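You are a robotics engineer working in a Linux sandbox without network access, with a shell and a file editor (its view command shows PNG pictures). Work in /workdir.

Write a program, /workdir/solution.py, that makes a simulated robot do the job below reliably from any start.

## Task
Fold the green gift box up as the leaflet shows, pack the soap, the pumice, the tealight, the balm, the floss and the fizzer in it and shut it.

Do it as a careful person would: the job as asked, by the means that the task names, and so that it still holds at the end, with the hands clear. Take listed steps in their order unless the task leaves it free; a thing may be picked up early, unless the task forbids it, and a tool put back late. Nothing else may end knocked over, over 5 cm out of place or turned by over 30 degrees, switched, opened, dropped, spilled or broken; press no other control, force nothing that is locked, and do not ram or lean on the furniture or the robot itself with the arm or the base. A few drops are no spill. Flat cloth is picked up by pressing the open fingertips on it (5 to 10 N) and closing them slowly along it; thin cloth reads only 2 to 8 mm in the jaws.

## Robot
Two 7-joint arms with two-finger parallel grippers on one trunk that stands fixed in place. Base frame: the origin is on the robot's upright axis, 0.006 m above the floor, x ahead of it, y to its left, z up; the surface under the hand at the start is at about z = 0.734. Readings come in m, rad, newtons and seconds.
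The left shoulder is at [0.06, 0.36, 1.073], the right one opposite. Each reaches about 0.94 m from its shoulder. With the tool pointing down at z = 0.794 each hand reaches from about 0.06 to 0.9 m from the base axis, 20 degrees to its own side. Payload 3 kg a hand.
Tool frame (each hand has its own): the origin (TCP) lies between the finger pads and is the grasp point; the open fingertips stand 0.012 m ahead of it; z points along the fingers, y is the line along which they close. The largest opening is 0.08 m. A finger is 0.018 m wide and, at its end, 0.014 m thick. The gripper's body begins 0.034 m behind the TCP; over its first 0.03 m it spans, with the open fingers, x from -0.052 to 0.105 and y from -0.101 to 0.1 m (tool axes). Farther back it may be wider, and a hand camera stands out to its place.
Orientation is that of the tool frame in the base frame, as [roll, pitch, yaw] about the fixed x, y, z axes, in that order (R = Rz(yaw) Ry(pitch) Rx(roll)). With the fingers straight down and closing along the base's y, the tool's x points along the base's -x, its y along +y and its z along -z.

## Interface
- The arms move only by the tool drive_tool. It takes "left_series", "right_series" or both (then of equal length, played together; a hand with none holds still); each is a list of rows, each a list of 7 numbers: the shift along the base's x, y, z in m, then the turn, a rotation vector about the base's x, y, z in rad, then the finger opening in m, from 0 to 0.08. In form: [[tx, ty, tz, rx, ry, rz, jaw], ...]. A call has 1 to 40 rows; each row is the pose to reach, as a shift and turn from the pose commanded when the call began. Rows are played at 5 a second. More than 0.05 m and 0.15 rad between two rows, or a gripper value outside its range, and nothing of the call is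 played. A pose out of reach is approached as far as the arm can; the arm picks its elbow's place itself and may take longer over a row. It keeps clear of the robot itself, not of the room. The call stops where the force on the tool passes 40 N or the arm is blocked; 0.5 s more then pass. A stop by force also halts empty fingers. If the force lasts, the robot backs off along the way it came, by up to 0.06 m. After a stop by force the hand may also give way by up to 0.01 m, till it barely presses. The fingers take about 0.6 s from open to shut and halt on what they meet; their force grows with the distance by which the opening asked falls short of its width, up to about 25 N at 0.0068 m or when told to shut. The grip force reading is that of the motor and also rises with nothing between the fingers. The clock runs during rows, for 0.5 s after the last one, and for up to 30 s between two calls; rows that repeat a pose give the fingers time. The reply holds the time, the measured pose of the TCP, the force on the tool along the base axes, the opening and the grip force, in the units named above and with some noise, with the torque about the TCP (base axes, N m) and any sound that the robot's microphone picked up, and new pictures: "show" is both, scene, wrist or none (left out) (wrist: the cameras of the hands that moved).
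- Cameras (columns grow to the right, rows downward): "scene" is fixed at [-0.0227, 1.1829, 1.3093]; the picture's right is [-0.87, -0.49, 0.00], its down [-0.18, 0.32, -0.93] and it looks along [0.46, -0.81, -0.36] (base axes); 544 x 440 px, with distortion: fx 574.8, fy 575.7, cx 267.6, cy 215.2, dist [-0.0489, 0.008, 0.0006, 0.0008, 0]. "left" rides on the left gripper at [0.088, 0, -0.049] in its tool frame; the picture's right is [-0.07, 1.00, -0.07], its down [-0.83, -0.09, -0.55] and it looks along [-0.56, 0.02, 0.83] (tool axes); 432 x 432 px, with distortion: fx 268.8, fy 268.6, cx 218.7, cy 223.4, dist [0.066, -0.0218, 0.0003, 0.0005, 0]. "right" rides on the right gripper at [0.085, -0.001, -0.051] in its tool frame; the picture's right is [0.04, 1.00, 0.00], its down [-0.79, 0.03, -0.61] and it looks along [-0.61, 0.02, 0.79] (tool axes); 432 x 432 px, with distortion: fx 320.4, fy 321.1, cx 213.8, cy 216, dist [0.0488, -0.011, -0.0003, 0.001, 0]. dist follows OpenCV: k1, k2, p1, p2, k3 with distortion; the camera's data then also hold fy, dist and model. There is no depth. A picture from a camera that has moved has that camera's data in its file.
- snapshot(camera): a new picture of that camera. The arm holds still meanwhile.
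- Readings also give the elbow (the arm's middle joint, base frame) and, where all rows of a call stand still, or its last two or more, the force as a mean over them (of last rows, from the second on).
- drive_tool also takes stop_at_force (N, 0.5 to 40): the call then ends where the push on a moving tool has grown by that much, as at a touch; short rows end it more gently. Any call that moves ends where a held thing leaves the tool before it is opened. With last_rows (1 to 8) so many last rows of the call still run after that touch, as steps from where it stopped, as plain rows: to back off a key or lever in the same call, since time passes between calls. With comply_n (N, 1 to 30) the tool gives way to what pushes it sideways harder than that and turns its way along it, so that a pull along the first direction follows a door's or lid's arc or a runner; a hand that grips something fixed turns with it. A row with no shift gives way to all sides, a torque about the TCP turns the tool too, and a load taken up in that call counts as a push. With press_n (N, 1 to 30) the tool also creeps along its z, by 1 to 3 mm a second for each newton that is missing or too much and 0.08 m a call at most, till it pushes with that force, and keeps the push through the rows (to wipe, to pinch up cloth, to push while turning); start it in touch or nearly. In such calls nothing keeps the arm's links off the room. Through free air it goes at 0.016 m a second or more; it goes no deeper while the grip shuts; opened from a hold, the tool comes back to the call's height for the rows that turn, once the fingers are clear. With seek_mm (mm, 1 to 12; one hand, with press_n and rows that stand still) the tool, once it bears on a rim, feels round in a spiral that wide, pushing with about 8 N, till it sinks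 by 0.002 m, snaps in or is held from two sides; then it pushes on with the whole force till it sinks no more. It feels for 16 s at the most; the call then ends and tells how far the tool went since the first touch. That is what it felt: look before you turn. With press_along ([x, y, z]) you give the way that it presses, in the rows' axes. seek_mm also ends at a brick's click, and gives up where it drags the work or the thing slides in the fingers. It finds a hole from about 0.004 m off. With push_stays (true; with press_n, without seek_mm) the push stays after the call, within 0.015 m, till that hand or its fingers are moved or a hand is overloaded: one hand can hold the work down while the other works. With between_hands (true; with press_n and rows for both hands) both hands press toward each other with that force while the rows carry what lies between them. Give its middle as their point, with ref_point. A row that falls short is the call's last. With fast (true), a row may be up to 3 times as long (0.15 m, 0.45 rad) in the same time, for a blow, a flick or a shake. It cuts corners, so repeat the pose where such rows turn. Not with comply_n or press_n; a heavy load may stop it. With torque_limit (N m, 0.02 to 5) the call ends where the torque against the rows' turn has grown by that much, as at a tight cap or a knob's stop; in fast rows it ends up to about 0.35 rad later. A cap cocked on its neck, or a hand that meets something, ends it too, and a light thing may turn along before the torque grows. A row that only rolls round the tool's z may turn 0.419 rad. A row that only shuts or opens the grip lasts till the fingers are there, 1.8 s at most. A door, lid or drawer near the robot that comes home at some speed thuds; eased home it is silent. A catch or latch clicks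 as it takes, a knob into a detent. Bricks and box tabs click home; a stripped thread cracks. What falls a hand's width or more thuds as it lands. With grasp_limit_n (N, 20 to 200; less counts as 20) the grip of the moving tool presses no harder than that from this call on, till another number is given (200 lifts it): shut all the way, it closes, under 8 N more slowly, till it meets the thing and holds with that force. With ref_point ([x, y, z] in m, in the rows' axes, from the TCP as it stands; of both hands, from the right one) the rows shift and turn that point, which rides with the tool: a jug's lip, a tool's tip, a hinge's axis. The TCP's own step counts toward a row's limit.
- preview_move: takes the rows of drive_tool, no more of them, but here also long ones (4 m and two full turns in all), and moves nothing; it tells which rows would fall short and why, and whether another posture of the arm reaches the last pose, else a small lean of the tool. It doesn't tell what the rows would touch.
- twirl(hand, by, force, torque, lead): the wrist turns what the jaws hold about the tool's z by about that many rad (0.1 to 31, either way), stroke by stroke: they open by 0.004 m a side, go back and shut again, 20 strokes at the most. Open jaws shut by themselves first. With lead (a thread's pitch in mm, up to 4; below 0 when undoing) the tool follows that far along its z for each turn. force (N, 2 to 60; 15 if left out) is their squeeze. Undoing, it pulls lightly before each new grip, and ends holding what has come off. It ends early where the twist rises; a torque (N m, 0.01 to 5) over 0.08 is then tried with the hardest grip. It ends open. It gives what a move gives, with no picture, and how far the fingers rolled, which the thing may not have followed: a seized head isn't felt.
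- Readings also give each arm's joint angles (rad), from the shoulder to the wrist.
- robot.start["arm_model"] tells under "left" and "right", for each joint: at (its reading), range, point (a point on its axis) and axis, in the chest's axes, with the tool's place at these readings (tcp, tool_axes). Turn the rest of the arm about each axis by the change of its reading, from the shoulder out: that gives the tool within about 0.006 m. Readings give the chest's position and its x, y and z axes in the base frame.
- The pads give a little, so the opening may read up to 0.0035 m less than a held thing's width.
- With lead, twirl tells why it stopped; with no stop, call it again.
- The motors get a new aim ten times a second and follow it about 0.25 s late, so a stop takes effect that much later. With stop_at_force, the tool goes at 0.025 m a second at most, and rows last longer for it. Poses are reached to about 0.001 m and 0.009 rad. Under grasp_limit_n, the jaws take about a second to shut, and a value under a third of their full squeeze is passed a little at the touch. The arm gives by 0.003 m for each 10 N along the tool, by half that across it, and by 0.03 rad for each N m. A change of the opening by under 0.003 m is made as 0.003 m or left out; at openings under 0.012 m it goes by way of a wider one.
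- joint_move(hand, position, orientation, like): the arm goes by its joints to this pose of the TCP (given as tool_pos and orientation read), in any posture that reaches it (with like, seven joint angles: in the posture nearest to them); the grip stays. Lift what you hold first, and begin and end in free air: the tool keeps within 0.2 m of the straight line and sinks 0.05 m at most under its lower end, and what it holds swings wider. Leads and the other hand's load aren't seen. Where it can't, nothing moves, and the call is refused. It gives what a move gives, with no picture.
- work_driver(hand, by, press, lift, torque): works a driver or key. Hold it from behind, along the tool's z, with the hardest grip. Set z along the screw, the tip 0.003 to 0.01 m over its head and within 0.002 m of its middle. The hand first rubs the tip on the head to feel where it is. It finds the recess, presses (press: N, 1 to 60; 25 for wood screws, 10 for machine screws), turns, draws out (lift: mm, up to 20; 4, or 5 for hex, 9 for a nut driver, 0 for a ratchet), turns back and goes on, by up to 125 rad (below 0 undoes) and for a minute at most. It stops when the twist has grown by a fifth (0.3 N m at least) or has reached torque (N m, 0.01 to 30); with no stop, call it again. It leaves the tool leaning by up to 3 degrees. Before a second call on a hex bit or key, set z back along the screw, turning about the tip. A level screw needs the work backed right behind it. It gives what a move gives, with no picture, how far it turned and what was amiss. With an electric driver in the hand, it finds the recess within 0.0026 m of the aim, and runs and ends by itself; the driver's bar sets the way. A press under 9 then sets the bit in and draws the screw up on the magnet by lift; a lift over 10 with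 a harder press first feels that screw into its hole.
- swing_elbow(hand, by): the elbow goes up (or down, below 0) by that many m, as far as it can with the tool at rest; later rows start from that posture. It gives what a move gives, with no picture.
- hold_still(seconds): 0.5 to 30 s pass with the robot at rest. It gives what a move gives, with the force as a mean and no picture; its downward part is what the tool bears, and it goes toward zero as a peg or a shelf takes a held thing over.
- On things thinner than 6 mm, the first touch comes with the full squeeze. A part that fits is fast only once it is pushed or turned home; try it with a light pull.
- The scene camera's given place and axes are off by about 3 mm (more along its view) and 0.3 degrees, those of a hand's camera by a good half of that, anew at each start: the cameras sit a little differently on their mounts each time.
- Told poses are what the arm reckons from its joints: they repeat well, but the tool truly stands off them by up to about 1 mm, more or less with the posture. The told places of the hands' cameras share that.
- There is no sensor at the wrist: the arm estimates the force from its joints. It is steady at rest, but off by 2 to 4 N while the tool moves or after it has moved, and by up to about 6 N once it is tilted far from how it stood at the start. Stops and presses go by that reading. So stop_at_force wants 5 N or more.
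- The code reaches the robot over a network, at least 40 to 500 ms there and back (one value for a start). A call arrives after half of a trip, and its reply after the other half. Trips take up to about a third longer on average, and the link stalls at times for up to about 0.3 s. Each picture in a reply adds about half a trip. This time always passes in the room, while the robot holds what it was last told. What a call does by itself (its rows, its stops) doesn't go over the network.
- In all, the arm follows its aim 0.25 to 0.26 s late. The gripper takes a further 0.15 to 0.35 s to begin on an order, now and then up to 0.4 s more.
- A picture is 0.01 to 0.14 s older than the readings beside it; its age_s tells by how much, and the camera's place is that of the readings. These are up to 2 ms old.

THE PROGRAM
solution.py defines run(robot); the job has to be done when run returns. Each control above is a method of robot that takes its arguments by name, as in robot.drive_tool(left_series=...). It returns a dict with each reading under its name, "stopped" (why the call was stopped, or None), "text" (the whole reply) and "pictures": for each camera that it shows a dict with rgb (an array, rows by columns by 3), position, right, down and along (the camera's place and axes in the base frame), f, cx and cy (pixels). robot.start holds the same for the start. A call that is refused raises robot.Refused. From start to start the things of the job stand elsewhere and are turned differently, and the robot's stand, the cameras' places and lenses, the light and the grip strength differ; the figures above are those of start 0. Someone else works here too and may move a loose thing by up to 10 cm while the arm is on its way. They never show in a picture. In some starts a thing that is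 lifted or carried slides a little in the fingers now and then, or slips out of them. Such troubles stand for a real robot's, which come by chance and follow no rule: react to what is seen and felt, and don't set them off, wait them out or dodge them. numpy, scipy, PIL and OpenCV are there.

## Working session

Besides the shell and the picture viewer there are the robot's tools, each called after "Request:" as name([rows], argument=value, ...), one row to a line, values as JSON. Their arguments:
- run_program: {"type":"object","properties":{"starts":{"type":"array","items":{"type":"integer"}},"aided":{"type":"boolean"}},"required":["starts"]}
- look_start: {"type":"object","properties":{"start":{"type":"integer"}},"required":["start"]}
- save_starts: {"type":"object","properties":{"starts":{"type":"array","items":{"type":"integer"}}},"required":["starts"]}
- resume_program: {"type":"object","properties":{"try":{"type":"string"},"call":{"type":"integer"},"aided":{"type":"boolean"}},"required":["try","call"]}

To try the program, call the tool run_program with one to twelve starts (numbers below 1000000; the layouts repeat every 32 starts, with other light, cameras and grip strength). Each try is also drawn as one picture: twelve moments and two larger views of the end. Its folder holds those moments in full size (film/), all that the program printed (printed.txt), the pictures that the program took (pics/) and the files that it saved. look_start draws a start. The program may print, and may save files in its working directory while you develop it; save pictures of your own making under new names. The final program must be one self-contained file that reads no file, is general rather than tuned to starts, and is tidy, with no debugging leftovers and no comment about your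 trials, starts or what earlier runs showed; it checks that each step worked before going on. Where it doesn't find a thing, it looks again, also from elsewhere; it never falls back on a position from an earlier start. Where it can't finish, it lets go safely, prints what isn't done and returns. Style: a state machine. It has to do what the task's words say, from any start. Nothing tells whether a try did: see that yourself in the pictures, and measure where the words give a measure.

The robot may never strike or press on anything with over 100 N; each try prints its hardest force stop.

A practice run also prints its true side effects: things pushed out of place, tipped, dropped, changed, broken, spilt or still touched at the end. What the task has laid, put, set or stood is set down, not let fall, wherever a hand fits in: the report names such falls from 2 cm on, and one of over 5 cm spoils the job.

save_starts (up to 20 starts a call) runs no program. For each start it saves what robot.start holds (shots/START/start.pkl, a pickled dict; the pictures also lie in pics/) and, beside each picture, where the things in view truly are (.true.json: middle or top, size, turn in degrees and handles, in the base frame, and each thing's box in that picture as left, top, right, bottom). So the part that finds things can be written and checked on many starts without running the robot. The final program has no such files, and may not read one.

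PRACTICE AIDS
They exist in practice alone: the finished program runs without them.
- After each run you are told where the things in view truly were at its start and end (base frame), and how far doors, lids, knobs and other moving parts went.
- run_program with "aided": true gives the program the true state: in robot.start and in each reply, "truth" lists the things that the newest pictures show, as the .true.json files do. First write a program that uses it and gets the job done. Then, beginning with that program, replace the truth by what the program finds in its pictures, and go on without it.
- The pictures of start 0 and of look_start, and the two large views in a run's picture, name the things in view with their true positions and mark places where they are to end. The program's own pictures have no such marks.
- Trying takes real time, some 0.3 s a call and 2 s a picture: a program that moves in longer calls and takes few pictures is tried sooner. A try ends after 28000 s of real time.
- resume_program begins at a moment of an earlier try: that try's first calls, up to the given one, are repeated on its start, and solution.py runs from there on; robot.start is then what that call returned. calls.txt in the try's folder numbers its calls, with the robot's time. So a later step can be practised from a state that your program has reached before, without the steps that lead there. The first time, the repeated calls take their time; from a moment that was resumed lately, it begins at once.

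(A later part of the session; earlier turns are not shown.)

```bash
cd /workdir && cat src/g_*.py
```

```text
# ---------------------------------------------------------------- the job

SURVEY = ((340, 450, 450, 450), (600, 450, 720, 450), (640, 300, 850, 330),     # the left camera's x and y,
          (640, 160, 850, 70), (560, 160, 640, 130), (450, 160, 460, 160))      # and the x and y that it faces
OVER_EDGE, ON_TABLE, TURNING = 25, 108, 140     # how far behind the table's edge the box is worked on
SIDES = ('left side', 'right side')
EARS = ('left front ear', 'left back ear', 'right front ear', 'right back ear')
FRONT = ('front', 'top', 'inner')
LID = ('back', 'lid', 'flap', 'left wing', 'right wing')


class Job:
    """The state machine. A state looks, does what is still to do and returns the state to go on with."""

    def __init__(self, robot):
        self.arms, self.tries = Arms(robot), Counter()
        self.table, self.edge, self.edge_range, self.first_views = 736.0, None, [200, 660], []
        self.box, self.unchanged = None, []     # the box as it should be, and as it may be if the last stroke failed
        self.things, self.fallen, self.failed_grips = {}, set(), []
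        self.to_do = ['fold the box', 'pack the things', 'shut the box']

    def run(self):
        state = self.find_box
        try:
            while state:
                try:
                    state = state()
                except Trouble as trouble:
                    print(f'{state.__name__}: {trouble}')
                    self.let_go()
                    self.insist(state.__name__.replace('_', ' '), 12 if state == self.pack else 8)
        except GiveUp as reason:
            self.let_go()
            print(f"Could not {reason}. Not done: {', '.join(self.to_do)}.")

    def may_try(self, what, times):
        self.tries[what] += 1
        return self.tries[what] <= times

    def insist(self, what, times):
        if not self.may_try(what, times):
            raise GiveUp(what)

    def expect(self, folds):
        """Note what the next stroke is to bring about; gives the box as it is before that."""
        sprung_back = self.box.folded({name: angle / 2 for name, angle in folds.items()})
        self.unchanged, self.box = [self.box] + [sprung_back] * bool(folds), self.box.folded(folds)
        return self.unchanged[0]

    # -- states

    def find_box(self):
        self.first_views = self.survey()
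        blank = Box((0, 0, self.table), 0).found_in(self.first_views)
        if blank is None:
            raise Trouble('the flat box is not to be seen')
        self.box = blank.snapped(self.first_views, z_spread=30)
        self.edge_range[1], _, self.table = self.box.origin
        return self.feel_table

    def feel_table(self):
        """Feel for table just behind the edge that was seen, and for air just before it."""
        self.edge = find_table_edge([self.first_views[:2], self.first_views[2:]], self.table, *self.edge_range)
        self.note_things(self.first_views)

        def room(k, x):
            point = self.edge.point(k * x, -5)[None]
            return min(room_among(self.things.values(), point), self.box.distance(point)[0], 45) - abs(x - 170) / 100

        spots = {k: max(range(120, 380, 10), key=lambda x: room(k, x)) for k in SIDE}

        def probe(y):
            self.arms.travel({k: self.edge.side(k, x, y, 25) for k, x in spots.items()}, self.table + 60)
            for z, step in ((9, 6), (-5, 2)):
                self.arms.go({k: self.edge.side(k, x, y, z) for k, x in spots.items()}, step, wait=1)
            return np.array([self.arms.held_up(k) for k in SIDE])

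        behind = probe(-5)
        if behind.min() < 1.5:
            self.edge_range[0] = self.edge.origin[0] + 4
        elif probe(-24).max() > 1.5:
            self.edge_range[1] = self.edge.origin[0] - 4
        else:
            self.table = self.edge.origin[2] = self.box.origin[2] = self.table + behind.mean() - 5
            return self.check_cameras
        raise Trouble("the table's edge is not where it was seen")

    def check_cameras(self):
        self.hover(ELBOWS_UP)
        views = self.arms.look()
        blank = self.box.fitted(views)
        earlier = self.first_views if np.linalg.norm(blank.origin - self.box.origin) < 7 else self.survey()
        self.arms.camera_errors = camera_errors(blank, earlier + views)
        return self.check_hands

    def check_hands(self):
        self.hover(ELBOWS_UP)
        self.see_box(())
        self.hover(ELBOWS_WIDE)
        for k, view in zip(SIDE, self.arms.look()):
            self.arms.correct(k, hand_error(self.box, view))
        return self.raise_sides

    def raise_sides(self):
        self.see_box([name for name in SIDES + EARS if self.box.folds[name]])
        for k, side in SIDE.items():
            step = f'raise the {side} side'
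            if self.box.folds[f'{side} side'] < (84, 80, 76, 65)[self.tries[step]]:
                if self.is_ready(OVER_EDGE, k):
                    self.insist(step, 3)
                    box = self.expect({f'{side} side': 92, f'{side} front ear': -33, f'{side} back ear': -33})
                    raise_side(self.arms, box, k, 9 * self.tries[step])
                return self.raise_sides
        return self.turn_ears

    def turn_ears(self):
        self.see_box(SIDES + EARS)
        for k, side in reversed(SIDE.items()):
            ears = {end: name for end, name in ((-1, f'{side} front ear'), (1, f'{side} back ear'))
                    if self.box.folds[name] < 62}
            if ears:
                if self.is_ready(ON_TABLE, k):
                    self.insist(f'turn the {side} ears in', 3)
                    fold_ears(self.arms, self.expect(dict.fromkeys(ears.values(), 85)), k, list(ears))
                return self.turn_ears
        self.slide_box(ON_TABLE, -1)    # taking it between the hands stands the sides straight again
        return self.fold_front

    def fold_front(self):
        self.see_box(SIDES + FRONT if self.box.folds['front'] else SIDES)
        step, rolled = 'fold the front wall and seat its tabs', self.box.folds['front'] > 80
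        if rolled and ('click' in self.arms.sounds or not self.may_try('press the tabs again', 2)):
            self.box = self.box.folded(dict.fromkeys(FRONT + SIDES + ('left front ear', 'right front ear'), 90))
            return self.crease_lid
        if self.is_ready(ON_TABLE, -1):
            self.insist(step, 6)
            box, self.arms.sounds = self.expect(dict.fromkeys(FRONT, 90)), ''
            (straddle_front if rolled else roll_front)(self.arms, box, -1)
            lock_front(self.arms, box, -1)
        return self.fold_front

    def crease_lid(self):
        self.see_box(LID if self.box.folds['back'] else ())
        nearer = self.hand_for(self.box.point(0, 220))
        for k, name in ((1, 'right wing'), (-1, 'left wing'), (nearer, 'flap')):
            if self.box.folds[name] < 30:
                if self.is_ready(ON_TABLE):
                    self.insist(f'crease the {name}', 3)
                    box = self.expect({name: 56, 'back': 33 if name == 'flap' else 44})
                    (crease_flap if name == 'flap' else crease_wing)(self.arms, box, k)
                return self.crease_lid
        self.to_do = ['pack the things', 'shut the box']
        return self.pack

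    def pack(self):
        contents = self.see_contents(self.see_box(LID))
        fallen_in = [name for name in self.fallen if is_inside(self.box, self.things[name].place)]
        for name in [*fallen_in, *KINDS]:
            if name not in contents or not self.lies_well(contents[name]) and self.may_try(f'tidy the {name}', 2):
                self.insist(f'pack the {name}', 8)
                self.hover(ELBOWS_UP)
                thing = self.see_thing(name)
                if not self.lies_well(thing):
                    self.move_thing(thing, [], into_box=True)
                self.fallen.discard(name)
                return self.pack
        self.to_do = ['shut the box']
        return self.shut_lid

    def shut_lid(self):
        self.insist('shut the lid', 4)
        self.hover(ELBOWS_WIDE)
        box = self.expect(dict.fromkeys(LID, 90))
        k = 1 if (wrap(box.yaw + 90) > 0) == (box.origin[0] > 500) else -1     # so that the other arm has room
        if box.folds['back'] + box.folds['lid'] < 150:
            lower_lid(self.arms, box, k)
        tuck_flap(self.arms, box, k)
        press_lid(self.arms, box, k)
        return self.check_lid

    def check_lid(self):
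        views = self.see_box(LID)
        shut = self.box.folded(dict.fromkeys(LID, 90))
        if (self.box.folds['back'] + self.box.folds['lid'] < 176
                or any(shut.folded({name: 10}).cover(views) > shut.cover(views) for name in LID[2:])):
            return self.shut_lid
        print('The box is folded, packed and shut.')
        return None

    # -- looking

    def survey(self):
        """Views of the whole table; each survey is taken from a little elsewhere."""
        self.tries['survey'] += 1
        aside = 40 * ((self.tries['survey'] - 1) % 3)
        self.arms.go({k: raised(q, self.table + 330) for k, q in self.arms.aim.items()})
        views = []
        for x, y, to_x, to_y in SURVEY:
            self.arms.go({k: self.arms.facing(k, (x, -k * (y + aside), self.table + 410), (to_x, -k * to_y, self.table))
                          for k in SIDE}, 45)
            views += self.arms.look()
        return views

    def hover(self, postures=None, lift=0):
        """Bring both hands to where their cameras see the box from either side."""
        x, y, _ = self.edge.local(self.box.point(0, 50))
        frame = Frame(self.edge.point(x, max(y, 75)), self.edge.yaw)
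        self.arms.settle({k: leaned(k, frame.side(k, 110, 0, 195 + lift, 0, 80), frame.origin) for k in SIDE},
                         self.table + 110, postures)

    def see_box(self, names):
        """Look at the box, and update its place and the named creases."""
        for lift in (0, 0, 60, 0):
            self.hover(lift=lift)
            views = self.arms.look()
            box = self.box.fitted(views, names)
            box = max([box] + [other.fitted(views, names) for other in self.unchanged], key=lambda b: b.merit(views))
            if box.support(views) > 0.4:
                moved, self.box, self.unchanged = np.linalg.norm(box.origin - self.box.origin), box, []
                if moved < 30:
                    return views
            elif lift:
                self.hover(ELBOWS_UP)
                self.box = self.box.found_in(self.survey()) or self.box
        raise Trouble("the box doesn't look as it should")

    def is_on_table(self, places):
        depth = self.edge.local(places)[..., 1]
        return (depth > 0) & (depth < 520) & (np.linalg.norm(places[..., :2], axis=-1) < 980)

    def note_things(self, views):
        middles = [view.eye + view.axes[:, 2] * (self.table - view.eye[2]) / view.axes[2, 2] for view in views]
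        self.things.update(find_things([Patch(view, middle, 300) for view, middle in zip(views, middles)],
                                       self.is_on_table))

    def see_contents(self, views):
        """The things that lie in the box, less those that fell and want a closer look."""
        found = {name: thing for name, thing in self.things.items() if thing.plain and is_inside(self.box, thing.place)}
        found |= find_things([Patch(view, self.box.point(0, 10, 3), 120) for view in views],
                             lambda places: is_inside(self.box, places))
        contents = {name: thing.snapped(views, self.things.get(name, thing).scale)
                    for name, thing in found.items() if name not in self.fallen}
        self.things.update(contents)
        return contents

    def others(self, thing):
        return [other for other in self.things.values() if other.name != thing.name]

    def lies_well(self, thing):
        """Whether the thing lies flat on the box's floor and leaves room for the lid."""
        return thing.flat and thing.place[2] < self.table + 6 and room_for_lid(self.box, thing.outline()[0]) > -2

    def hand_for(self, place):
        return min(SIDE, key=lambda k: np.linalg.norm(from_shoulder(k, place)))

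    def look_down(self, place, aside=0):
        """One hand's view from above this place, while the other hand stands clear."""
        k = self.hand_for(place)
        q = pose((place[0], place[1] - k * aside, self.table + 215), 180 + 90 * k, -20, 0, 80, self.arms.mounts[k][0])
        self.arms.travel({k: leaned(k, q, place), -k: self.edge.side(-k, 400, 150, 195, 0, 80)}, self.table + 140)
        return self.arms.look([k])[0]

    def see_near(self, last):
        """The thing as it now lies near its last known place, or None."""
        floor = vec(*last.place[:2], self.table + 3 * is_inside(self.box, last.place))
        view = self.look_down(floor)
        found = find_things([Patch(view, floor, 150)], self.is_on_table)
        self.things.update({name: thing for name, thing in found.items() if not is_inside(self.box, thing.place)})
        if last.name in self.fallen or last.plain:
            thing = find_fallen(last.name, [view, self.look_down(floor, 90)], floor, self.others(last))
            return thing if thing.score > GOOD_MATCH and self.is_on_table(thing.place) else None
        return found[last.name].snapped([view]) if last.name in found else None

    def see_thing(self, name):
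        """Where the thing lies now: where it was last seen, or wherever a new survey shows it."""
        for _ in range(4):
            last = self.things.get(name)
            thing = last and self.see_near(last)
            if not thing:
                self.note_things(self.survey())
                continue
            self.things[name] = thing
            if np.linalg.norm((thing.place - last.place)[:2]) < 30:
                return thing
        raise Trouble(f'the {name} is not to be seen')

    # -- making room

    def stand(self, depth, k):
        """Where the box is to stand: square to the edge, within reach and not too near the shoulder on side k."""
        aside = next((x for x in range(0, 70, 5)
                      if not k or np.linalg.norm(from_shoulder(k, self.edge.point(k * (240 - x), -30))) > 305), 70)
        return Frame(self.edge.point(-k * aside, min(depth, max(85, 580 - self.edge.origin[0]))), self.edge.yaw)

    def is_ready(self, depth, k=0):
        """Whether the box and the arms are ready for a stroke of hand k; if not, takes a step toward that."""
        x, y, _ = self.stand(depth, k).local(self.box.origin)
        slack = (1 if depth == OVER_EDGE else 2) * max(1, self.tries['slide the box into place'] / 3)
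        if abs(x) > 12 * slack or abs(y) > 5 * slack or abs(wrap(self.box.yaw - self.edge.yaw)) > 2.5 * slack:
            self.slide_box(depth, k)
            return False
        del self.tries['slide the box into place']
        self.hover(ELBOWS_WIDE)
        return True

    def slide_box(self, depth, k):
        """Clear the way and slide the box toward its stand; large turns are made in steps, well on the table."""
        turn = wrap(self.box.yaw + 90)
        goal = self.stand(depth if abs(turn) < 50 else ON_TABLE, k)
        if abs(turn) > 100:
            goal = Frame(self.edge.point(0, TURNING), -90 + 90 * np.sign(turn))
        way = [self.box.toward(goal, share) for share in np.linspace(0, 1, 11)]
        if not self.clear(way):
            self.insist('slide the box into place', 9)
            self.hover(ELBOWS_WIDE)
            if self.may_try('feel beside the box', 1):
                feel_beside(self.arms, self.box)
            box, self.box = self.expect({}), Box(way[-1].origin, way[-1].yaw, self.box.folds)
            slide(self.arms, box, way)

    def room_from_work(self, places, way):
        """How far these places lie outside of where the hands work and where the box is to slide."""
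        x, y, _ = self.edge.local(places).T
        left, right = (self.edge.local(self.stand(0, k).origin)[0] for k in (1, -1))
        rooms = [np.max([0.6 * left - 245 - x, x - 0.6 * right - 245, y - 400], 0)]
        for frame in way:
            x, y, _ = frame.local(places).T
            rooms += [Box(frame.origin, frame.yaw, self.box.folds).distance(places) - 42,
                      np.hypot(abs(x) - 145, y - 25) - 62]
        return np.min(rooms, 0)

    def clear(self, way):
        """Put aside the things that lie in the way; tells whether there were any."""
        while len(self.things) < len(KINDS) and self.may_try('find all the things', 2):
            self.note_things(self.survey())
        in_the_way = [thing for thing in self.things.values()
                      if not is_inside(self.box, thing.place) and self.room_from_work(thing.place, way) < 0]
        if in_the_way:
            self.hover(ELBOWS_UP)
        for thing in sorted(in_the_way, key=lambda thing: thing.place[0]):
            self.insist(f'put the {thing.name} aside', 6)
            self.move_thing(self.see_thing(thing.name), way)
        return bool(in_the_way)

    def free_place(self, k, thing, others, way):
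        places = np.array([self.edge.point(k * x, y) for x in range(260, 580, 15) for y in range(80, 340, 15)])
        ends = [-400, 400] + [other.place[1] for other in self.things.values()]
        rooms = [self.room_from_work(places, way) - 20, (room_among(others, places[:, None]) - 70) / 2,
                 REACH - 60 - np.array([np.linalg.norm(from_shoulder(k, place)) for place in places]),
                 places[:, 1] - min(ends), max(ends) - places[:, 1]]
        return places[np.argmax(np.minimum(rooms, 0).sum(0) - np.linalg.norm(places - thing.place, axis=1) / 30)]

    # -- carrying

    def move_thing(self, thing, way, into_box=False):
        """Carry the thing into the box, or else to a free place from which it can be packed."""
        k, others = self.hand_for(thing.place), self.others(thing)
        grip = choose_grip(k, thing, others, self.box, self.failed_grips)
        across = thing.round or abs(wrap(grip[3] - thing.yaw, 180)) < 10
        if into_box and thing.flat and across and np.abs(grip[4:6]).max() < 1:
            laid = choose_slot(thing, [other for other in others if is_inside(self.box, other.place)], self.box)
            goal = pose(laid.place + (0, 0, GRIP_HEIGHT), 180 + 22 * k + wrap(laid.yaw - 22 * k, 180))
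        else:
            laid = replace(thing, place=self.free_place(k, thing, others, way))
            goal = opened(shifted(grip, laid.place - thing.place), 0)
        self.take(k, thing, grip)
        self.carry(k, laid, goal)

    def take(self, k, thing, grip):
        self.arms.travel({k: shifted(grip, (0, 0, 55))}, self.table + 130)
        seen = Patch(self.arms.look([k])[0], thing.place, 70).search(thing.name, True)
        if not (thing.plain or thing.name in self.fallen or seen.score > 0.3 and np.linalg.norm(seen.place - thing.place) < 12):
            raise Trouble(f'the {thing.name} is no longer under the hand')
        self.failed_grips.append(grip)
        self.arms.go({k: grip}, 5, stop_at_force=12)
        self.arms.go({k: opened(grip, 0)}, wait=3, grasp_limit_n=20)
        if abs(self.arms.measured(k)[6] + 1 - width_of(thing, grip[3])) > 6:
            self.arms.go({k: grip}, wait=2)
            raise Trouble(f'the {thing.name} is not in the grip as it should be')
        self.arms.load = k, thing, opened(self.failed_grips.pop(), 0)

    def carry(self, k, laid, goal):
        """Carry what the hand holds to where it is to lie, and set it down there."""
        start, lead = opened(self.arms.aim[k], 0), goal[:3] - laid.place
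        self.arms.go({k: [np.r_[point + lead, start[3:]] for point in lift_way(self.box, k, start[:3] - lead)]
                      + [np.r_[point + lead, goal[3:]] for point in lift_way(self.box, k, laid.place)[::-1]]}, 24)
        set_down(self.arms, k, goal, 5 if is_inside(self.box, laid.place) else 16)
        self.things[laid.name], self.arms.load = laid, None
        if not laid.flat and not is_inside(self.box, laid.place):
            lay_over(self.arms, k)
        self.arms.go({k: shifted(self.arms.aim[k], (0, 0, 60))}, 15, grasp_limit_n=200)

    def let_go(self):
        """Put back what is carried, open the hands and draw them clear."""
        if self.arms.load:
            k, thing, grip = self.arms.load
            with suppress(Trouble):
                self.arms.go({k: opened(self.arms.aim[k], 0)}, wait=3)
                if self.arms.measured(k)[6] > 10:
                    self.carry(k, thing, grip)
        if self.arms.load:
            if self.arms.measured(k)[6] > 10:
                with suppress(Trouble):
                    self.arms.go({k: shifted(self.arms.aim[k], (0, 0, -55))}, 5, stop_at_force=8)
            self.things[thing.name] = replace(thing, place=vec(*self.arms.aim[k][:2], self.table))
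            self.fallen.add(thing.name)
            self.arms.load = None
        for k in SIDE:
            with suppress(Trouble):
                q = opened(self.arms.aim[k], max(25, self.arms.measured(k)[6] + 4))
                self.arms.go({k: q}, wait=3, grasp_limit_n=200)
        for k in SIDE:
            with suppress(Trouble):
                q = self.arms.aim[k]
                back = shifted(q, -40 * axes(q)[:, 2] * (q[2] < self.table + 170))
                self.arms.go({k: [back, raised(back, self.table + 170)]}, 10)


def run(robot):
    Job(robot).run()
```

```bash
cd /workdir && cat src/c_*.py src/f_*.py
```

```text
# ---------------------------------------------------------------- seeing the things

@dataclass
class Kind:
    size: tuple         # length, width, height
    corner: float       # radius of the corners seen from above; None for an oval or a disc
    rim: tuple          # log(red / green) and log(green / blue) near the rim, and how far each strays
    core: tuple = None  # the same for a label in the middle


KINDS = {'soap': Kind((54, 36, 18), 3, (0.31, -0.09, 0.14, 0.14)),
         'pumice': Kind((56, 37, 19.3), None, (0, -0.02, 0.1, 0.11)),
         'tealight': Kind((38, 38, 16), None, (0.03, 0.09, 0.1, 0.13)),
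         'balm': Kind((43, 43, 18.3), None, (-0.5, -0.47, 0.42, 0.28)),
         'floss': Kind((46.3, 40.2, 17.2), 5, (0, 0.02, 0.11, 0.14), (-0.58, -0.03, 0.3, 0.18)),
         'fizzer': Kind((42, 42, 19), None, (0.11, 0.92, 0.16, 0.42))}
GOOD_MATCH = 0.42
FACES = ((0, 1, 2), (0, 2, 1), (1, 2, 0))   # which sizes lie along, across and upright: flat, on edge, on end


@dataclass
class Thing:
    name: str
    place: np.ndarray   # the middle of its foot
    yaw: float = 0.0    # the direction of its length
    scale: float = 1.0
    face: tuple = FACES[0]
    plain: bool = False     # known by its outline alone, as when it lies upside down
    score: float = 0.0

    @property
    def size(self):
        return np.take(KINDS[self.name].size, self.face) * vec(self.scale, self.scale, 1)

    @property
    def flat(self):
        return self.face == FACES[0]

    @property
    def round(self):
        return self.size[0] == self.size[1]

    def outline(self, count=48):
        """Evenly spread points round its foot, and the normals there."""
        half, corner = self.size[:2] / 2, KINDS[self.name].corner if self.flat else 3
        turn = np.arange(1, 362, 2)
        ring = np.c_[cosd(turn), sind(turn)]
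        ring = ring * half if corner is None else np.sign(ring) * (half - corner) + corner * ring
        way = np.r_[0, np.cumsum(np.linalg.norm(np.diff(ring, axis=0), axis=1))]
        marks = (np.arange(count) + 0.5) * way[-1] / count
        before, after = (np.column_stack([np.interp(marks + by, way, values) for values in ring.T]) @ rz(self.yaw).T[:2]
                         for by in (-0.3, 0.3))
        return self.place + (before + after) / 2, np.cross(unit(after - before), (0, 0, 1))

    def distance(self, points):
        """How far the points lie outside of it, seen from above."""
        ring, normals = self.outline(24)
        return np.max(points @ normals.T - np.sum(ring * normals, 1), -1)

    def contrast(self, view):
        """How well the view shows the outline of its top and the near side of its foot."""
        ring, normals = self.outline()
        near = np.clip(3 * np.sum(unit(view.eye - ring) * normals, 1), 0, 0.7)
        points, normals = np.r_[ring + (0, 0, self.size[2]), ring], np.r_[normals, normals]
        inner, outer = view.project(points - 1.4 * normals), view.project(points + 0.6 * normals)
        rise = np.column_stack([read(image, inner) - read(image, outer) for image in np.moveaxis(view.colour, 2, 0)])
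        sharp = np.tanh(np.linalg.norm(rise * WEIGHTS, axis=1) / 0.5) * view.shows(outer)
        return np.mean(sharp * np.r_[np.ones(len(ring)), near])

    def snapped(self, views, scale=None):
        """The thing moved onto the sharpest outline close by, and scaled to it unless its scale is given."""
        def moved(by):
            return replace(self, place=self.place + (*by[:2], 0), yaw=self.yaw + 3 * by[2],
                           scale=scale or np.clip(1 + 0.03 * by[3], 0.9, 1.1))

        def misfit(by):
            return -sum(moved(by).contrast(view) for view in views)

        start = min(itertools.product(range(-6, 7, 2), range(-6, 7, 2), [0], (-1.2, 1.2)), key=misfit)
        options = {'initial_simplex': start + np.eye(5, 4, -1), 'xatol': 0.05, 'fatol': 1e-3}
        return moved(minimize(misfit, start, method='Nelder-Mead', options=options).x)


def room_among(things, points):
    """The least distance from each set of points to any of the things."""
    return np.min([thing.distance(points).min(-1) for thing in things] + [np.full(points.shape[:-2], 99)], 0)


class Patch:
    """A square of a view, laid out at the height of a thing's top."""

    def __init__(self, view, middle, reach, height=18, cell=2.0):
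        xs, ys = (np.arange(at - reach, at + reach, cell) for at in middle[:2])
        self.places = np.dstack([*np.meshgrid(xs, ys, indexing='ij'), np.full((len(xs), len(ys)), middle[2])])
        self.cell, self.pad = cell, int(40 / cell)
        image, self.known = view.plan(view.colour, xs, ys, middle[2] + height)
        self.colour = cv2.GaussianBlur(image, (0, 0), 0.8)
        dx, dy = np.gradient(self.colour * np.float32(WEIGHTS), cell, axis=(0, 1))
        rises = [np.linalg.norm(dx * cosd(angle) + dy * sind(angle), axis=2) for angle in range(0, 180, 15)]
        self.sharp = [self.padded(np.tanh(np.maximum(across - along, 0) / 0.05))
                      for across, along in zip(rises, rises[6:] + rises[:6])]

    def padded(self, image):
        return np.pad(np.float32(image * self.known), self.pad)

    def mean(self, images, offsets):
        """For each cell, the mean of the images at these offsets from it."""
        cells = np.round(offsets[:, :2] / self.cell).astype(int) + self.pad
        rows, columns = self.known.shape
        return sum(image[i:i + rows, j:j + columns] for image, (i, j) in zip(images, cells)) / len(cells)

    def tint(self, hue):
        """How well each cell has this colour, from 0 to 1."""
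        stray = np.sum(((self.colour[..., 1:] - hue[:2]) / hue[2:]) ** 2, 2)
        return self.padded(1 / (1 + (stray / 2.5) ** 2))

    def search(self, name, allowed, face=None):
        """The best match among the allowed cells: lying flat and in its colours, or else by this face's outline."""
        kind = KINDS[name]
        best = model = Thing(name, np.zeros(3), face=face or FACES[0], plain=bool(face))
        rim, core = self.tint(kind.rim), self.tint(kind.core or kind.rim)
        for yaw, scale in itertools.product([0] if model.round else range(0, 180, 10), (0.95, 1.01, 1.07)):
            ring, normals = replace(model, yaw=yaw, scale=scale).outline(32)
            turns = np.round(np.degrees(np.arctan2(normals[:, 1], normals[:, 0])) / 15).astype(int) % 12
            score = self.mean([self.sharp[turn] for turn in turns], ring) ** 2 * allowed
            if face is None:
                score *= self.mean([rim] * 16, 0.82 * ring[::2]) * self.mean([core] * 8, 0.4 * ring[::4])
            cell = np.unravel_index(score.argmax(), score.shape)
            if score[cell] > best.score:
                best = replace(model, place=self.places[cell], yaw=yaw, score=score[cell])
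        return best


def find_things(patches, is_allowed):
    """The things that these patches show, by name; a place goes to the thing that matches it best."""
    allowed, found = [is_allowed(patch.places) for patch in patches], {}

    def search(name):
        return max((patch.search(name, cells) for patch, cells in zip(patches, allowed)), key=lambda t: t.score)

    matches = [search(name) for name in KINDS]
    while matches and (best := max(matches, key=lambda t: t.score)).score > GOOD_MATCH:
        found[best.name] = best
        allowed = [cells & (np.linalg.norm(patch.places - best.place, axis=2) > 30) for patch, cells in zip(patches, allowed)]
        matches = [t if np.linalg.norm(t.place - best.place) > 30 else search(t.name) for t in matches if t is not best]
    return found


def find_fallen(name, views, floor, others):
    """The best match for a thing that may lie aslant, on top of others, upside down or on its edge."""
    matches = []
    for face, rise in [(None, rise) for rise in (0, 9, 18)] + [(face, 0) for face in FACES]:
        patch = Patch(views[0], floor + (0, 0, rise), 150, KINDS[name].size[face[2] if face else 2])
        free = (room_among(others, patch.places[:, :, None]) > 0) & (patch.colour[..., 1] > -0.15)
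        matches.append(patch.search(name, free if face else True, face).snapped(views))
    return max(matches, key=lambda thing: np.sqrt(thing.score) * min(map(thing.contrast, views)))


# ---------------------------------------------------------------- handling the things

SLOTS = {'soap': (-5, -21, 179), 'pumice': (-54, -12, 62), 'tealight': (51, 37, 133),   # x, y and the jaws' line,
         'balm': (-41, 32, 159), 'floss': (49, -16, 44), 'fizzer': (6, 33, 135)}        # with room for the fingers
GRIP_HEIGHT = 6     # of the fingertips above a thing's foot


def fingers(q, rise=0):
    return np.r_[finger(q, -1, rise), finger(q, 1, rise)]


def room_for_fingers(box, points):
    """The least distance from each set of points to the upper edges of the open box's walls and back ears."""
    x, y, _ = np.moveaxis(box.local(points), -1, 0)
    return np.min([89 - abs(x), y + 55.5, 80 - y, np.maximum(44 - abs(x), 59.5 - y)], (0, -1))


def room_for_lid(box, points):
    """The least distance from each set of points to where the wings, the flap and the back wall go."""
    x, y, _ = np.moveaxis(box.local(points), -1, 0)
    return np.min([85 - abs(x), y + 52.3, 59.5 - y], (0, -1))


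def is_inside(box, places):
    x, y, _ = np.moveaxis(box.local(places), -1, 0)
    return (box.folds['front'] > 60) & (abs(x) < 91) & (-64 < y) & (y < 90)


def width_of(thing, heading):
    return np.ptp(thing.outline()[0] @ rz(heading)[:, 1])


def choose_grip(k, thing, others, box, failed):
    """The best pose in which to take the thing: across it, with room for the fingers and the camera."""
    ahead = 180 + np.degrees(np.arctan2(*from_shoulder(k, thing.place)[1::-1]))
    turns = range(0, 360, 10 if thing.round else 90 if thing.flat else 180)
    choices = []
    for turn, play in itertools.product(turns, (18, 8)):
        heading = ahead + 45 * k + wrap(thing.yaw + turn - ahead - 45 * k)
        width, tips = width_of(thing, heading), thing.place + (0, 0, thing.size[2] - min(thing.size) + GRIP_HEIGHT)
        q = leaned(k, pose(tips, heading, jaw=width + play), tips)
        q = shifted(q, (0, 0, max(0, thing.place[2] + 3 - fingers(q)[:, 2].min())))
        camera = q[:3] + np.array([(105, y, -31) for y in (-15, 0, 15)]) @ axes(q).T
        height = camera[:, 2].min() - thing.place[2]
        rooms = [8, room_among(others, fingers(q, 12)), height - 8, max(height - 22, room_among(others, camera))]
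        if is_inside(box, thing.place):
            rooms.append(room_for_fingers(box, fingers(q, 26)))
        elif box.is_begun():
            rooms.append(box.distance(fingers(q, 26)).min())
        bite = thing.place[2] + thing.size[2] - fingers(opened(q, width))[:, 2].max()
        misses = sum(np.linalg.norm(miss[:3] - q[:3]) < 8 and abs(wrap(miss[3] - q[3], 180)) < 25 for miss in failed)
        merit = min(rooms) + bite / 2 + play / 4 - width / 4 - abs(heading - 180 - 45 * k) / 60 - 10 * misses
        if abs(heading - ahead - 45 * k) < 150:
            choices.append((merit, len(choices), q))
    return max(choices)[2]


def choose_slot(thing, others, box):
    """The thing as it is to lie in the box: near its slot, or else wherever it and the fingers have room."""
    x, y, line = SLOTS[thing.name]
    near = itertools.product(np.arange(x - 6, x + 7), np.arange(y - 6, y + 7))
    places = np.array([box.point(*xy, 3) for xy in (*near, *itertools.product(range(-68, 69, 4), range(-36, 45, 4)))])
    off = np.linalg.norm(places - box.point(x, y, 3), axis=1)
    choices = []
    for turn in range(-90, 90, 6):
        laid = replace(thing, place=np.zeros(3), yaw=box.yaw + line + 90 + turn)
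        q = pose((0, 0, GRIP_HEIGHT), laid.yaw, jaw=laid.size[1])
        ring, low, high = (places[:, None] + points for points in (laid.outline(24)[0], fingers(q, 8), fingers(q, 26)))
        room = np.minimum(room_among(others, ring), room_for_lid(box, ring))
        room = np.min([room, room_for_fingers(box, high), np.maximum(room_among(others, low), room - 8)], 0)
        score = np.minimum(room, 4) - 3 * np.tanh((off + abs(turn) / 3) / 9)
        choices.append((score.max(), turn, replace(laid, place=places[score.argmax()], score=room[score.argmax()])))
    return max(choices)[2]


def lift_way(box, k, place):
    """Where a carried thing's foot passes between this place and the box's side, clear of walls and lid."""
    x, y, _ = box.local(place)
    if not box.is_begun():
        return [box.point(x, y, 32)]
    if abs(x) < 150 and y < 90:
        return [box.point(x, y, 48), box.point(k * 140, 0, 48)]
    return [box.point(x, y, 32)] + [box.point(k * max(k * x, 240), y, 32), box.point(k * 240, 20, 32)] * int(y > 20)


def set_down(arms, k, goal, play):
    """Lower the held thing until it stands, a little aside if it lands on a rim, and open the jaws by `play`."""
    for aside in (0, 3.5, -3.5):
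        low = shifted(goal, aside * axes(goal)[:, 0] - (0, 0, 0.5))
        above = raised(low, arms.aim[k][2] + 3 * bool(aside))
        try:
            arms.go({k: [raised(arms.aim[k], above[2]), above, low]}, 5, stop_at_force=8)
        except Trouble:
            arms.go({k: opened(arms.aim[k], 0)}, wait=1)
        width = arms.measured(k)[6]
        if width < 10:
            raise Trouble('the thing has left the fingers')
        if arms.measured(k)[2] < goal[2] + 9:
            arms.go({k: opened(arms.aim[k], width + play)}, wait=3)
            return
    raise Trouble('something is under the thing')


def lay_over(arms, k):
    """With one finger, push over the thing that stands on its edge between the open jaws."""
    q = opened(shifted(arms.aim[k], (0, 0, 7)), 80)
    arms.go({k: q}, wait=2)
    arms.go({k: shifted(q, 62 * axes(q)[:, 1] * np.sign(axes(q)[0, 1]))}, 5)
```

```bash
cd /workdir && cat src/d_*.py src/e_*.py
```

```text
# ---------------------------------------------------------------- moving

# Joint angles with the hand 420 and 670 from the shoulder. Wide elbows keep the wrists apart and off their
# straight position while both hands work on the box; with the elbows up, a hand turns and reaches farthest.
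ELBOWS_WIDE = vec(-63, 55, 101, 145, -61, 67, -11), vec(-31, 57, 72, 94, -56, 73, -38)
ELBOWS_UP = vec(25, -12, 10, 150, 0, 40, -55), vec(18, 28, 5, 98, 0, 54, -65)


class Arms:
    """Both arms, known by their sides k, and the pose that each was last told."""

    def __init__(self, robot):
        self.robot, self.reply, self.sounds, self.postures = robot, robot.start, '', ELBOWS_UP
        self.load = None    # while a thing is carried: the hand, the thing and the pose in which it was taken
        self.camera_errors, self.wide_errors = dict.fromkeys(SIDE, np.zeros(6)), dict.fromkeys(SIDE, np.zeros(3))
        self.aim = dict.fromkeys(SIDE, pose((0, 0, 0), jaw=80))
        self.aim = {k: self.measured(k) for k in SIDE}
        views = {k: View(robot.start['pictures'][side], self.aim[k]) for k, side in SIDE.items()}
        self.mounts = {k: ((views[k].eye - q[:3]) @ axes(q), axes(q).T @ views[k].axes) for k, q in self.aim.items()}

    def error(self, k):
        return self.wide_errors[k] * (self.postures is ELBOWS_WIDE)

    def correct(self, k, error):
        """Note that, with wide elbows, the hand stands this far from where it is reckoned to."""
        self.wide_errors[k], self.aim[k] = self.wide_errors[k] + error, shifted(self.aim[k], error)

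    def measured(self, k):
        place, turn, width = (np.asarray(self.reply[f'{SIDE[k]}_{name}']) for name in ('tool_pos', 'orientation', 'width'))
        turn = Rotation.from_euler('xyz', turn).as_matrix()
        return np.r_[1000 * place + self.error(k), angles(turn, self.aim[k][3]), 1000 * width]

    def held_up(self, k):
        """How far something keeps the hand above its aim."""
        return self.measured(k)[2] - self.aim[k][2]

    def facing(self, k, eye, target, down=(1, 0, 0)):
        """The pose in which the hand's camera looks from `eye` at `target`."""
        along = unit(np.subtract(target, eye))
        right = unit(np.cross(down, along))
        place, camera_axes = self.mounts[k]
        return pose(eye, *angles(np.c_[right, np.cross(along, right), along] @ camera_axes.T, 180), 80, place)

    def rows(self, stages, step, turn):
        rows = [self.aim]
        for goals in stages:
            last = rows[-1]
            ways = [np.abs(q - last[k]) for k, q in goals.items()]
            count = int(max(max(np.linalg.norm(w[:3]) / step, np.hypot(w[3] + w[5], w[4]) / turn) for w in ways) - 1e-6) + 1
            rows += [{k: opened(last[k] + (q - last[k]) * n / count, q[6]) for k, q in goals.items()}
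                     for n in range(1, count + 1)]
        return rows[1:]

    def go(self, paths, step=30, turn=8, wait=0, **options):
        """Lead the hands through their poses together, by `step` mm and `turn` degrees a row at most."""
        paths = {k: np.atleast_2d(path) for k, path in paths.items()}
        rows = self.rows([{k: path[min(i, len(path) - 1)] for k, path in paths.items()}
                          for i in range(max(map(len, paths.values())) + wait)], step, turn)
        while rows:
            aims = dict(self.aim)
            try:
                self.play(rows[:40], options)
                rows = rows[40:]
            except Trouble as trouble:
                slip = re.search(r'row (\d+).*left the tool', str(trouble))
                if self.load or not slip:       # card may slide from between the fingers, a thing may not
                    raise
                rows = self.rows([aims | row for row in rows[int(slip[1]) - 1:]], step, turn)

    def play(self, rows, options):
        def change(start, q):
            turn = Rotation.from_matrix(axes(q) @ axes(start).T).as_rotvec()
            return np.r_[(q - start)[:3] / 1000, turn, q[6] / 1000].tolist()

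        series = {f'{SIDE[k]}_series': [change(self.aim[k], row[k]) for row in rows] for k in rows[0]}
        self.order('drive_tool', rows[-1], **series, **options)

    def order(self, control, goals, **arguments):
        try:
            self.reply = getattr(self.robot, control)(**arguments)
        except self.robot.Refused as refusal:
            raise Trouble(refusal) from None
        self.aim.update(goals)
        self.sounds += str(self.reply.get('heard', ''))
        if self.reply['stopped'] or 'out of reach' in self.reply['text']:
            self.aim = {k: opened(self.measured(k), self.aim[k][6]) for k in SIDE}
            raise Trouble(self.reply['stopped'] or 'a pose is out of reach')

    def travel(self, goals, z, **options):
        """Rise to this height, cross over and come down on the goals."""
        self.go({k: [raised(self.aim[k], z), raised(goal, z), goal] for k, goal in goals.items()}, 36, **options)

    def settle(self, goals, z, postures=None):
        """Travel to goals that lie in free air, and there take up these postures or regain the last ones."""
        with suppress(Trouble):
            self.travel(goals, z)
        postures = self.postures = postures or self.postures
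        for k, q in goals.items():
            like = postures[0] + (postures[1] - postures[0]) * (np.linalg.norm(from_shoulder(k, q)) - 420) / 250
            off = np.degrees(self.reply[f'{SIDE[k]}_joint angles']) - like
            if abs(off[1]) > 8 or np.abs(off).max() > 30 or not np.allclose(self.aim[k][:6], q[:6]):
                self.take_posture(k, q, like)

    def take_posture(self, k, q, like):
        """Go to the pose by the joints; where the arm finds no way, change the posture by halves."""
        place, turn = (q[:3] - self.error(k)) / 1000, Rotation.from_matrix(axes(q)).as_euler('xyz')
        for share in (1, 1, 0.5, 1, 0.5, 1):
            joints = share * np.radians(like) + (1 - share) * np.asarray(self.reply[f'{SIDE[k]}_joint angles'])
            with suppress(Trouble):
                self.order('joint_move', {k: opened(q, self.aim[k][6])}, hand=SIDE[k], position=place.tolist(),
                           orientation=turn.tolist(), like=joints.tolist())
                if share == 1:
                    return
        raise Trouble(f'the {SIDE[k]} arm finds no way into its posture')

    def look(self, sides=SIDE):
        pictures = {k: self.robot.snapshot(camera=SIDE[k])['pictures'][SIDE[k]] for k in sides}
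        return [View(pictures[k], self.measured(k), self.error(k)).corrected(self.camera_errors[k]) for k in sides]


# ---------------------------------------------------------------- strokes on the box

INNER_EDGE, OUTER_EDGE = (-HALF, 0, TIP), (HALF, 0, TIP)    # of the fingertips


def clamp(frame, k, x, y, z, tilt=0):
    """A hand's pose against the box's side, leaned inward if it is far away."""
    for lean in range(0, 25, 2):
        q = frame.side(k, x, y, z + 2 * HALF * sind(max(tilt - lean, -1.3)), tilt - lean, at=INNER_EDGE)
        if np.linalg.norm(from_shoulder(k, q[:3] - 207 * axes(q)[:, 2])) < REACH:
            break
    return q


def side_grip(box, frame, k, gap, z=0):
    """Hand k beside the box's side, this much higher than in the grip, when the box lies in that frame."""
    about = -1 if abs(wrap(box.yaw + 90)) > 100 else 1
    frame, fold = Frame(frame.origin, frame.yaw + 90 * (about - 1)), box.folds[f'{SIDE[about * k]} side']
    y = 45 if min(box.folds['left side'], box.folds['right side']) > 60 else 25 * about    # raised sides are slippery,
    if fold > 60:                                                                          # so push on the back ears
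        return clamp(frame, k, 93 + gap + max(gap, 0), y, 2.5 + z, 2)
    return clamp(frame, k, 91.5 + 37 * cosd(fold) + gap, y, 1.5 + z)


def feel_beside(arms, box):
    """Touch the table beside the box, to learn the hands' exact heights."""
    for z, step in ((60, 30), (5, 12), (-4.5, 1.6)):
        arms.go({k: side_grip(box, box, k, 8, z) for k in SIDE}, step, wait=1)
    for k in SIDE:
        if abs(3 - arms.held_up(k)) < 2:
            arms.correct(k, vec(0, 0, 3 - arms.held_up(k)))


def slide(arms, box, way):
    """Take the box between both hands and slide it through these frames."""
    for gap, z, step in ((8, 60, 30), (8, 6, 12), (8, 0, 2), (-1.8, 0, 3)):
        arms.go({k: side_grip(box, way[0], k, gap, z) for k in SIDE}, step)
    arms.go({k: [side_grip(box, frame, k, -1.8) for frame in way] for k in SIDE}, 11, 3.5, wait=1)
    for gap, z, step in ((7, 1.5, 5), (9, 60, 30)):
        arms.go({k: side_grip(box, way[-1], k, gap, z) for k in SIDE}, step)


def raise_side(arms, box, k, seconds):
    """Lift a side from under the table's edge and crease it well past upright."""
    def under(reach, z, y=-52, tilt=30):
        return box.side(k, 91.5 + reach, y, z, tilt, at=(-HALF, 0, 3))

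    def lifting(angle, y=-52):
        return under(37 * cosd(angle) + 1.5 * sind(angle), 37 * sind(angle), y)

    def pushing(angle, tilt=8, radius=29):
        c, s = cosd(angle), sind(angle)
        return box.side(k, 91.5 + radius * c + 1.5 * s, -10, 1.5 + radius * s - 1.5 * c, tilt, at=INNER_EDGE)

    def holding(z):
        return box.side(-k, 42, 40, z, 13, 30, OUTER_EDGE)

    arms.go({-k: [holding(60), holding(7)], k: [under(50, 60, tilt=12), under(50, 10)]}, 20)
    arms.go({-k: holding(-5), k: under(50, 0)}, 2.5)
    arms.go({k: [*map(lifting, range(0, 71, 10)), lifting(85, -30), pushing(112, 25), pushing(125, 15)]}, 5, 4)
    arms.go({k: [pushing(140), pushing(162)]}, 2, 4, wait=5 * seconds)
    arms.go({k: [pushing(140), pushing(115, radius=31), pushing(100, radius=55)]}, 8)
    arms.go({-k: holding(60), k: pushing(90, radius=80)}, 20)


def fold_ears(arms, box, k, ends):
    """Sweep a side's ears (-1 the front one, 1 the back one) round until they lie against it."""
    def holding(z):
        return box.side(-k, 60, 25, z, 5, 30, OUTER_EDGE)

    def sweep(end, angle, radius, corner, z, x=93):
        c, s = cosd(angle), sind(angle)
        return box.side(k, x - radius * s + 1.5 * c, end * (61 + radius * c + 1.5 * s), z, 8,
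                        at=(corner * HALF, -19 * end, -4))

    arms.go({-k: [holding(60), holding(7)], k: sweep(ends[0], 0, 24, -1, 80, 140)})
    arms.go({-k: holding(-3)}, 2.5)
    for end in ends:
        arms.go({k: [sweep(end, 0, 24, -1, z, 140) for z in (80, 32)]}, 20)
        arms.go({k: [sweep(end, *stage) for stage in (
            (0, 36, -1, 32), (30, 38, -1, 32), (60, 37, -1, 33), (90, 35, -1, 35),
            (105, 19, 1, 36), (125, 27, 1, 35), (145, 31, 1, 34), (160, 32, 1, 34))]}, 8, wait=12)
        arms.go({k: [sweep(end, *stage) for stage in ((120, 33, 1, 34), (80, 33, 1, 38), (70, 35, 1, 80))]}, 12)
    arms.go({-k: holding(60)}, 20)


def front_grip(box, k, z=12, jaw=0, y=-60.5):
    return box.side(k, 62, y, z, 11, jaw)


def roll_front(arms, box, k):
    """Raise the front wall, roll its top and inner wall over the ears and down inside, and pinch them together."""
    def holding(z):
        return box.side(-k, 36, 86, z, 6, 80, OUTER_EDGE)

    def under(y, z, x=87, tilt=35):
        return box.side(k, x, y, z, tilt, 36, (-HALF, 36.4, -2))

    def behind(wall, top, radius, gap=1.5):
        c, s = cosd(wall + top), sind(wall + top)
        return box.side(k, 50, -64 - 38 * cosd(wall) - radius * c - gap * s, 1.5 + 38 * sind(wall) + radius * s - gap * c,
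                        10, 40, (0, 20 + THICK, TIP))

    def cupping(wall, jaw=80, roll=30, gap=1.5, up=0):
        return box.side(k, 54, -64 - 38 * cosd(wall) - gap, max(1.5 + 38 * sind(wall), 15) + up, 10, jaw,
                        (0, -jaw / 2, TIP - 6), roll)

    def over(angle):
        c, s = cosd(angle), sind(angle)
        return box.side(k, 54 + angle / 10, -57 + 25 * c + 1.5 * s, 41 - 25 * s + 1.5 * c, 10, 40, (0, 20, TIP))

    def astride(inner, jaw, z=5):
        return front_grip(box, k, z, jaw, inner - jaw / 2)

    wall, creased = box.folds['front'], box.folds['top'] + box.folds['inner'] > 60
    approach = ([cupping(wall, gap=9, up=up) for up in (60, 5)] if creased else
                [under(-128, 80, 110, 15), under(-128, 10, 110)])
    arms.go({-k: [holding(60), holding(7)], k: approach}, 20)
    arms.go({-k: holding(-5)}, 2.5)
    if creased:
        arms.go({k: [*map(cupping, np.linspace(wall, 90, 6)), *(cupping(90, jaw, 34) for jaw in range(72, 31, -8))]}, 4, wait=1)
        arms.go({k: cupping(90, 32, 15)}, 3, 4)
    else:
        arms.go({k: [under(-128, -1, 110), *(under(*yz) for yz in (
            (-128, -1), (-126, 22), (-113, 44), (-95, 58), (-78, 63), (-62, 64)))]}, 6, wait=12)
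        arms.go({k: [under(-95, 58), under(-118, 45), under(-150, 45, 90), behind(30, 0, 35, 8)]}, 11)
        arms.go({k: [behind(60, 0, 35), behind(90, 0, 35, 5), behind(90, 20, 35), behind(90, 45, 36), behind(90, 70, 40),
                     over(0)]}, 3, 4)
    arms.go({k: [*map(over, (25, 50, 70)), astride(-42, 40, 10)]}, 3, 4)
    arms.go({k: [astride(-40, jaw) for jaw in (40, 36, 32, 28, 25)]}, 4, wait=1)
    arms.go({-k: holding(60)}, 15)
    for inner, jaw in ((-45.5, 20), (-49.5, 16), (-53.5, 12), (-57.5, 6)):
        arms.go({k: astride(inner, jaw)}, 3, wait=2)


def straddle_front(arms, box, k):
    arms.go({k: front_grip(box, k, 70, 34)})
    arms.go({k: front_grip(box, k, 5, 34)}, 12)
    arms.go({k: front_grip(box, k, 5, 13)}, wait=3)


def lock_front(arms, box, k):
    """With the double wall pinched so that its tabs meet their slots, press them home."""
    def pressing(z):
        return box.side(-k, 62, -58, z, 13, at=(0, 7, TIP))

    arms.go({-k: [pressing(70), pressing(50)], k: front_grip(box, k, 5)}, 15)
    arms.go({-k: pressing(34)}, 2.5, wait=2)
    arms.go({k: front_grip(box, k, 5, 13)}, wait=3)
    if 'click' not in arms.sounds:
        arms.go({-k: pressing(31)}, 1, wait=8)
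    arms.go({-k: [pressing(48), pressing(70)], k: [front_grip(box, k, z, 30) for z in (5, 70)]}, 8)


def take_front(arms, box, k, other):
    arms.go({k: [front_grip(box, k, 70, 30), front_grip(box, k, 12, 30)], -k: other}, 20)
    arms.go({k: [front_grip(box, k, 12, 14), front_grip(box, k)]}, wait=4)


def leave_front(arms, box, k):
    arms.go({k: front_grip(box, k, 12, 30)}, wait=3)
    arms.go({k: front_grip(box, k, 70, 30)}, 20)


def crease_wing(arms, box, k):
    """Stand the back wall and lid up, pinch a wing and turn it inward."""
    def under(angle, x=100, tilt=35, jaw=80, radius=126):
        return box.side(k, x, 65.5 + radius * cosd(angle), radius * sind(angle) - 21.5, tilt, jaw, (-HALF, jaw / 2, TIP))

    def pinching(angle, jaw=0, back=0):
        return box.side(k, 86.7 + 9 * cosd(angle), 64 - 9 * sind(angle), 117, 25, jaw, (-HALF, 0, TIP + back), swing=-angle)

    back = box.folds['back']
    take_front(arms, box, -k, box.side(k, 160, 110, 130, 20, 80))
    if back < 35:
        tipping = [swung(front_grip(box, -k), box.point(0, -65.5), box.turn[:, 0], angle) for angle in (0, 10, 20)]
        arms.go({-k: tipping}, turn=4)
        arms.go({k: [under(37, 140, 28), under(37)]}, 15)
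        arms.go({-k: tipping[::-1]}, turn=4)
    else:
        arms.go({k: [under(37, 140, 28), under(min(back - 9, 37), 115), under(min(back - 9, 37))]}, 15)
    arms.go({-k: front_grip(box, -k, 10)})
    arms.go({k: [under(50), under(65), under(80, 98, 30), under(90, 96, 25, radius=138)]}, 10, wait=5)
    arms.go({k: [under(90, 96, 25, jaw, 138) for jaw in (70, 60, 50, 40, 30, 20, 12)] + [pinching(0)]}, wait=4)
    arms.go({k: list(map(pinching, range(15, 106, 15)))}, wait=12)
    arms.go({k: [pinching(80), pinching(60), pinching(60, 25)]}, wait=3)
    arms.go({k: pinching(60, 25, 60)}, 10)
    arms.go({k: box.side(k, 130, 50, 190, 5, 30)})
    leave_front(arms, box, -k)


def crease_flap(arms, box, k):
    """Pinch the lid's flap from above and bend it inward."""
    def pinching(angle, jaw=0, roll=0, out=0, up=0):
        return box.side(k, 45, 64 + 156.3 * cosd(angle) + out, 1.5 + 156.3 * sind(angle) + up, 10, jaw, (0, 0, TIP + 4), roll)

    slope = box.folds['back'] + 0.76 * box.folds['lid']
    take_front(arms, box, -k, pinching(slope, 70, 0, 10, 70))
    arms.go({-k: front_grip(box, -k, 10), k: pinching(slope, 70, 0, 10)}, 15)
    arms.go({k: [pinching(slope, jaw, 0, min(10, jaw / 2 - 1.5)) for jaw in (50, 35, 28, 22, 16, 10, 3, 0)]}, wait=3)
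    arms.go({k: [pinching(35, roll=15), pinching(22, roll=35)]}, 8, 5, wait=12)
    arms.go({k: [pinching(35), pinching(35, 40)]}, 8, 5, wait=3)
    arms.go({k: pinching(45, 40, up=70)}, 10)
    leave_front(arms, box, -k)


def ridge(slope):
    """Where (y, z) the crease between lid and flap is while the back wall stands and the lid slopes so."""
    return vec(64 - 118.3 * cosd(slope), 41 + 118.3 * sind(slope))


def lower_lid(arms, box, k):
    """Swing the lid over by its flap and lead it down with the wings squeezed between the sides."""
    def holding(z):
        return box.side(-k, 20, -60, z, 38, at=OUTER_EDGE, swing=-58)

    def leading(yz, x=48):
        return leaned(k, box.side(k, x, *yz, 0, 66, (HALF, -33, TIP), -27, -90), box.point(k * x, *yz))

    def on_flap(back, lid, radius=13):
        turns = np.cumsum([back, lid, 60, -90])
        return vec(64, 1.5) + vec(38, 118.3, radius, 1.5) @ np.c_[cosd(turns), sind(turns)]

    def on_ridge(slope, squeeze=0):
        return leading(ridge(slope) - (slope / 8, 0), 48 - squeeze)

    def on_wing(slope, squeeze=0):
        return box.side(-k, 107 - squeeze, *(ridge(slope) - (0, 32)), 4, at=(-HALF, -THICK, TIP))

    start = on_flap(box.folds['back'], box.folds['lid'])
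    stages = [stage for stage in ((45, 2), (57, 5), (69, 8), (80, 12), (87, 17), (90, 25, 11))
              if on_flap(*stage)[0] < start[0] - 5]
    arms.go({-k: [holding(110), holding(52)], k: [leading(start + (22, 70)), leading(start + (22, 0))]})
    arms.go({-k: holding(31)}, 2.5)
    arms.go({k: [leading(start)] + [leading(on_flap(*stage)) for stage in stages] + [on_ridge(54)]}, 9)
    arms.go({-k: [holding(70), box.side(-k, 145, -58, 85, 12, swing=-28), on_wing(54, -43), on_wing(54)]}, 20)
    steps = ((54, 21), (44, 21), (34, 21), (24, 21), (23, 8))
    arms.go({k: [on_ridge(*step) for step in steps], -k: [on_wing(*step) for step in steps]}, 4)


def at_front(box, k, y, z):
    return box.side(k, 15, y, z, 15, 80, INNER_EDGE, swing=-90)


def tuck_flap(arms, box, k):
    """While one hand cages the lid and the back wall, the other pushes the flap in behind the front wall."""
    def caging(slope, up=0, back=0):
        q = box.side(-k, -8, 65.5, 0, 8, 80, (-HALF, 40, TIP), -22, 45)
        _, y, z = box.local(finger(q, -k)).T
        return shifted(q, box.turn @ (0, back, up + np.max(41 + (64 - y) * sind(slope) / cosd(slope) - z)))

    def on_flap(angle):
        c, s = cosd(angle - 20), sind(angle - 20)
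        return at_front(box, k, *(ridge(20) + (-22 * c - 1.5 * s, -1.5 - 22 * s + 1.5 * c)))

    arms.go({-k: [raised(arms.aim[-k], box.origin[2] + 110), caging(20, 60, 14), caging(20, 10, 14)]}, 15)
    arms.go({-k: caging(20)}, 3)
    arms.go({k: [raised(arms.aim[k], box.origin[2] + 115), at_front(box, k, -72, 100), at_front(box, k, -72, 78)]}, 15)
    arms.go({k: list(map(on_flap, (60, 75, 90, 112)))}, 4, wait=1)
    arms.go({k: at_front(box, k, -49, 44), -k: caging(10, -2)}, 2, wait=1)
    arms.go({k: [at_front(box, k, -62, 50), at_front(box, k, -62, 80)], -k: caging(6, -2)}, 8)
    arms.go({-k: caging(6, 10, 5)}, 8)
    arms.go({-k: shifted(caging(6, 110, 10), -60 * k * box.turn[:, 0])}, 15)


def press_lid(arms, box, k):
    """Press the lid home near its front."""
    arms.go({k: [at_front(box, k, -40, 80), at_front(box, k, -40, 62)]}, 12)
    arms.go({k: at_front(box, k, -40, 39.5)}, 2.5, wait=6)
    arms.go({k: at_front(box, k, -40, 100)}, 12)
```

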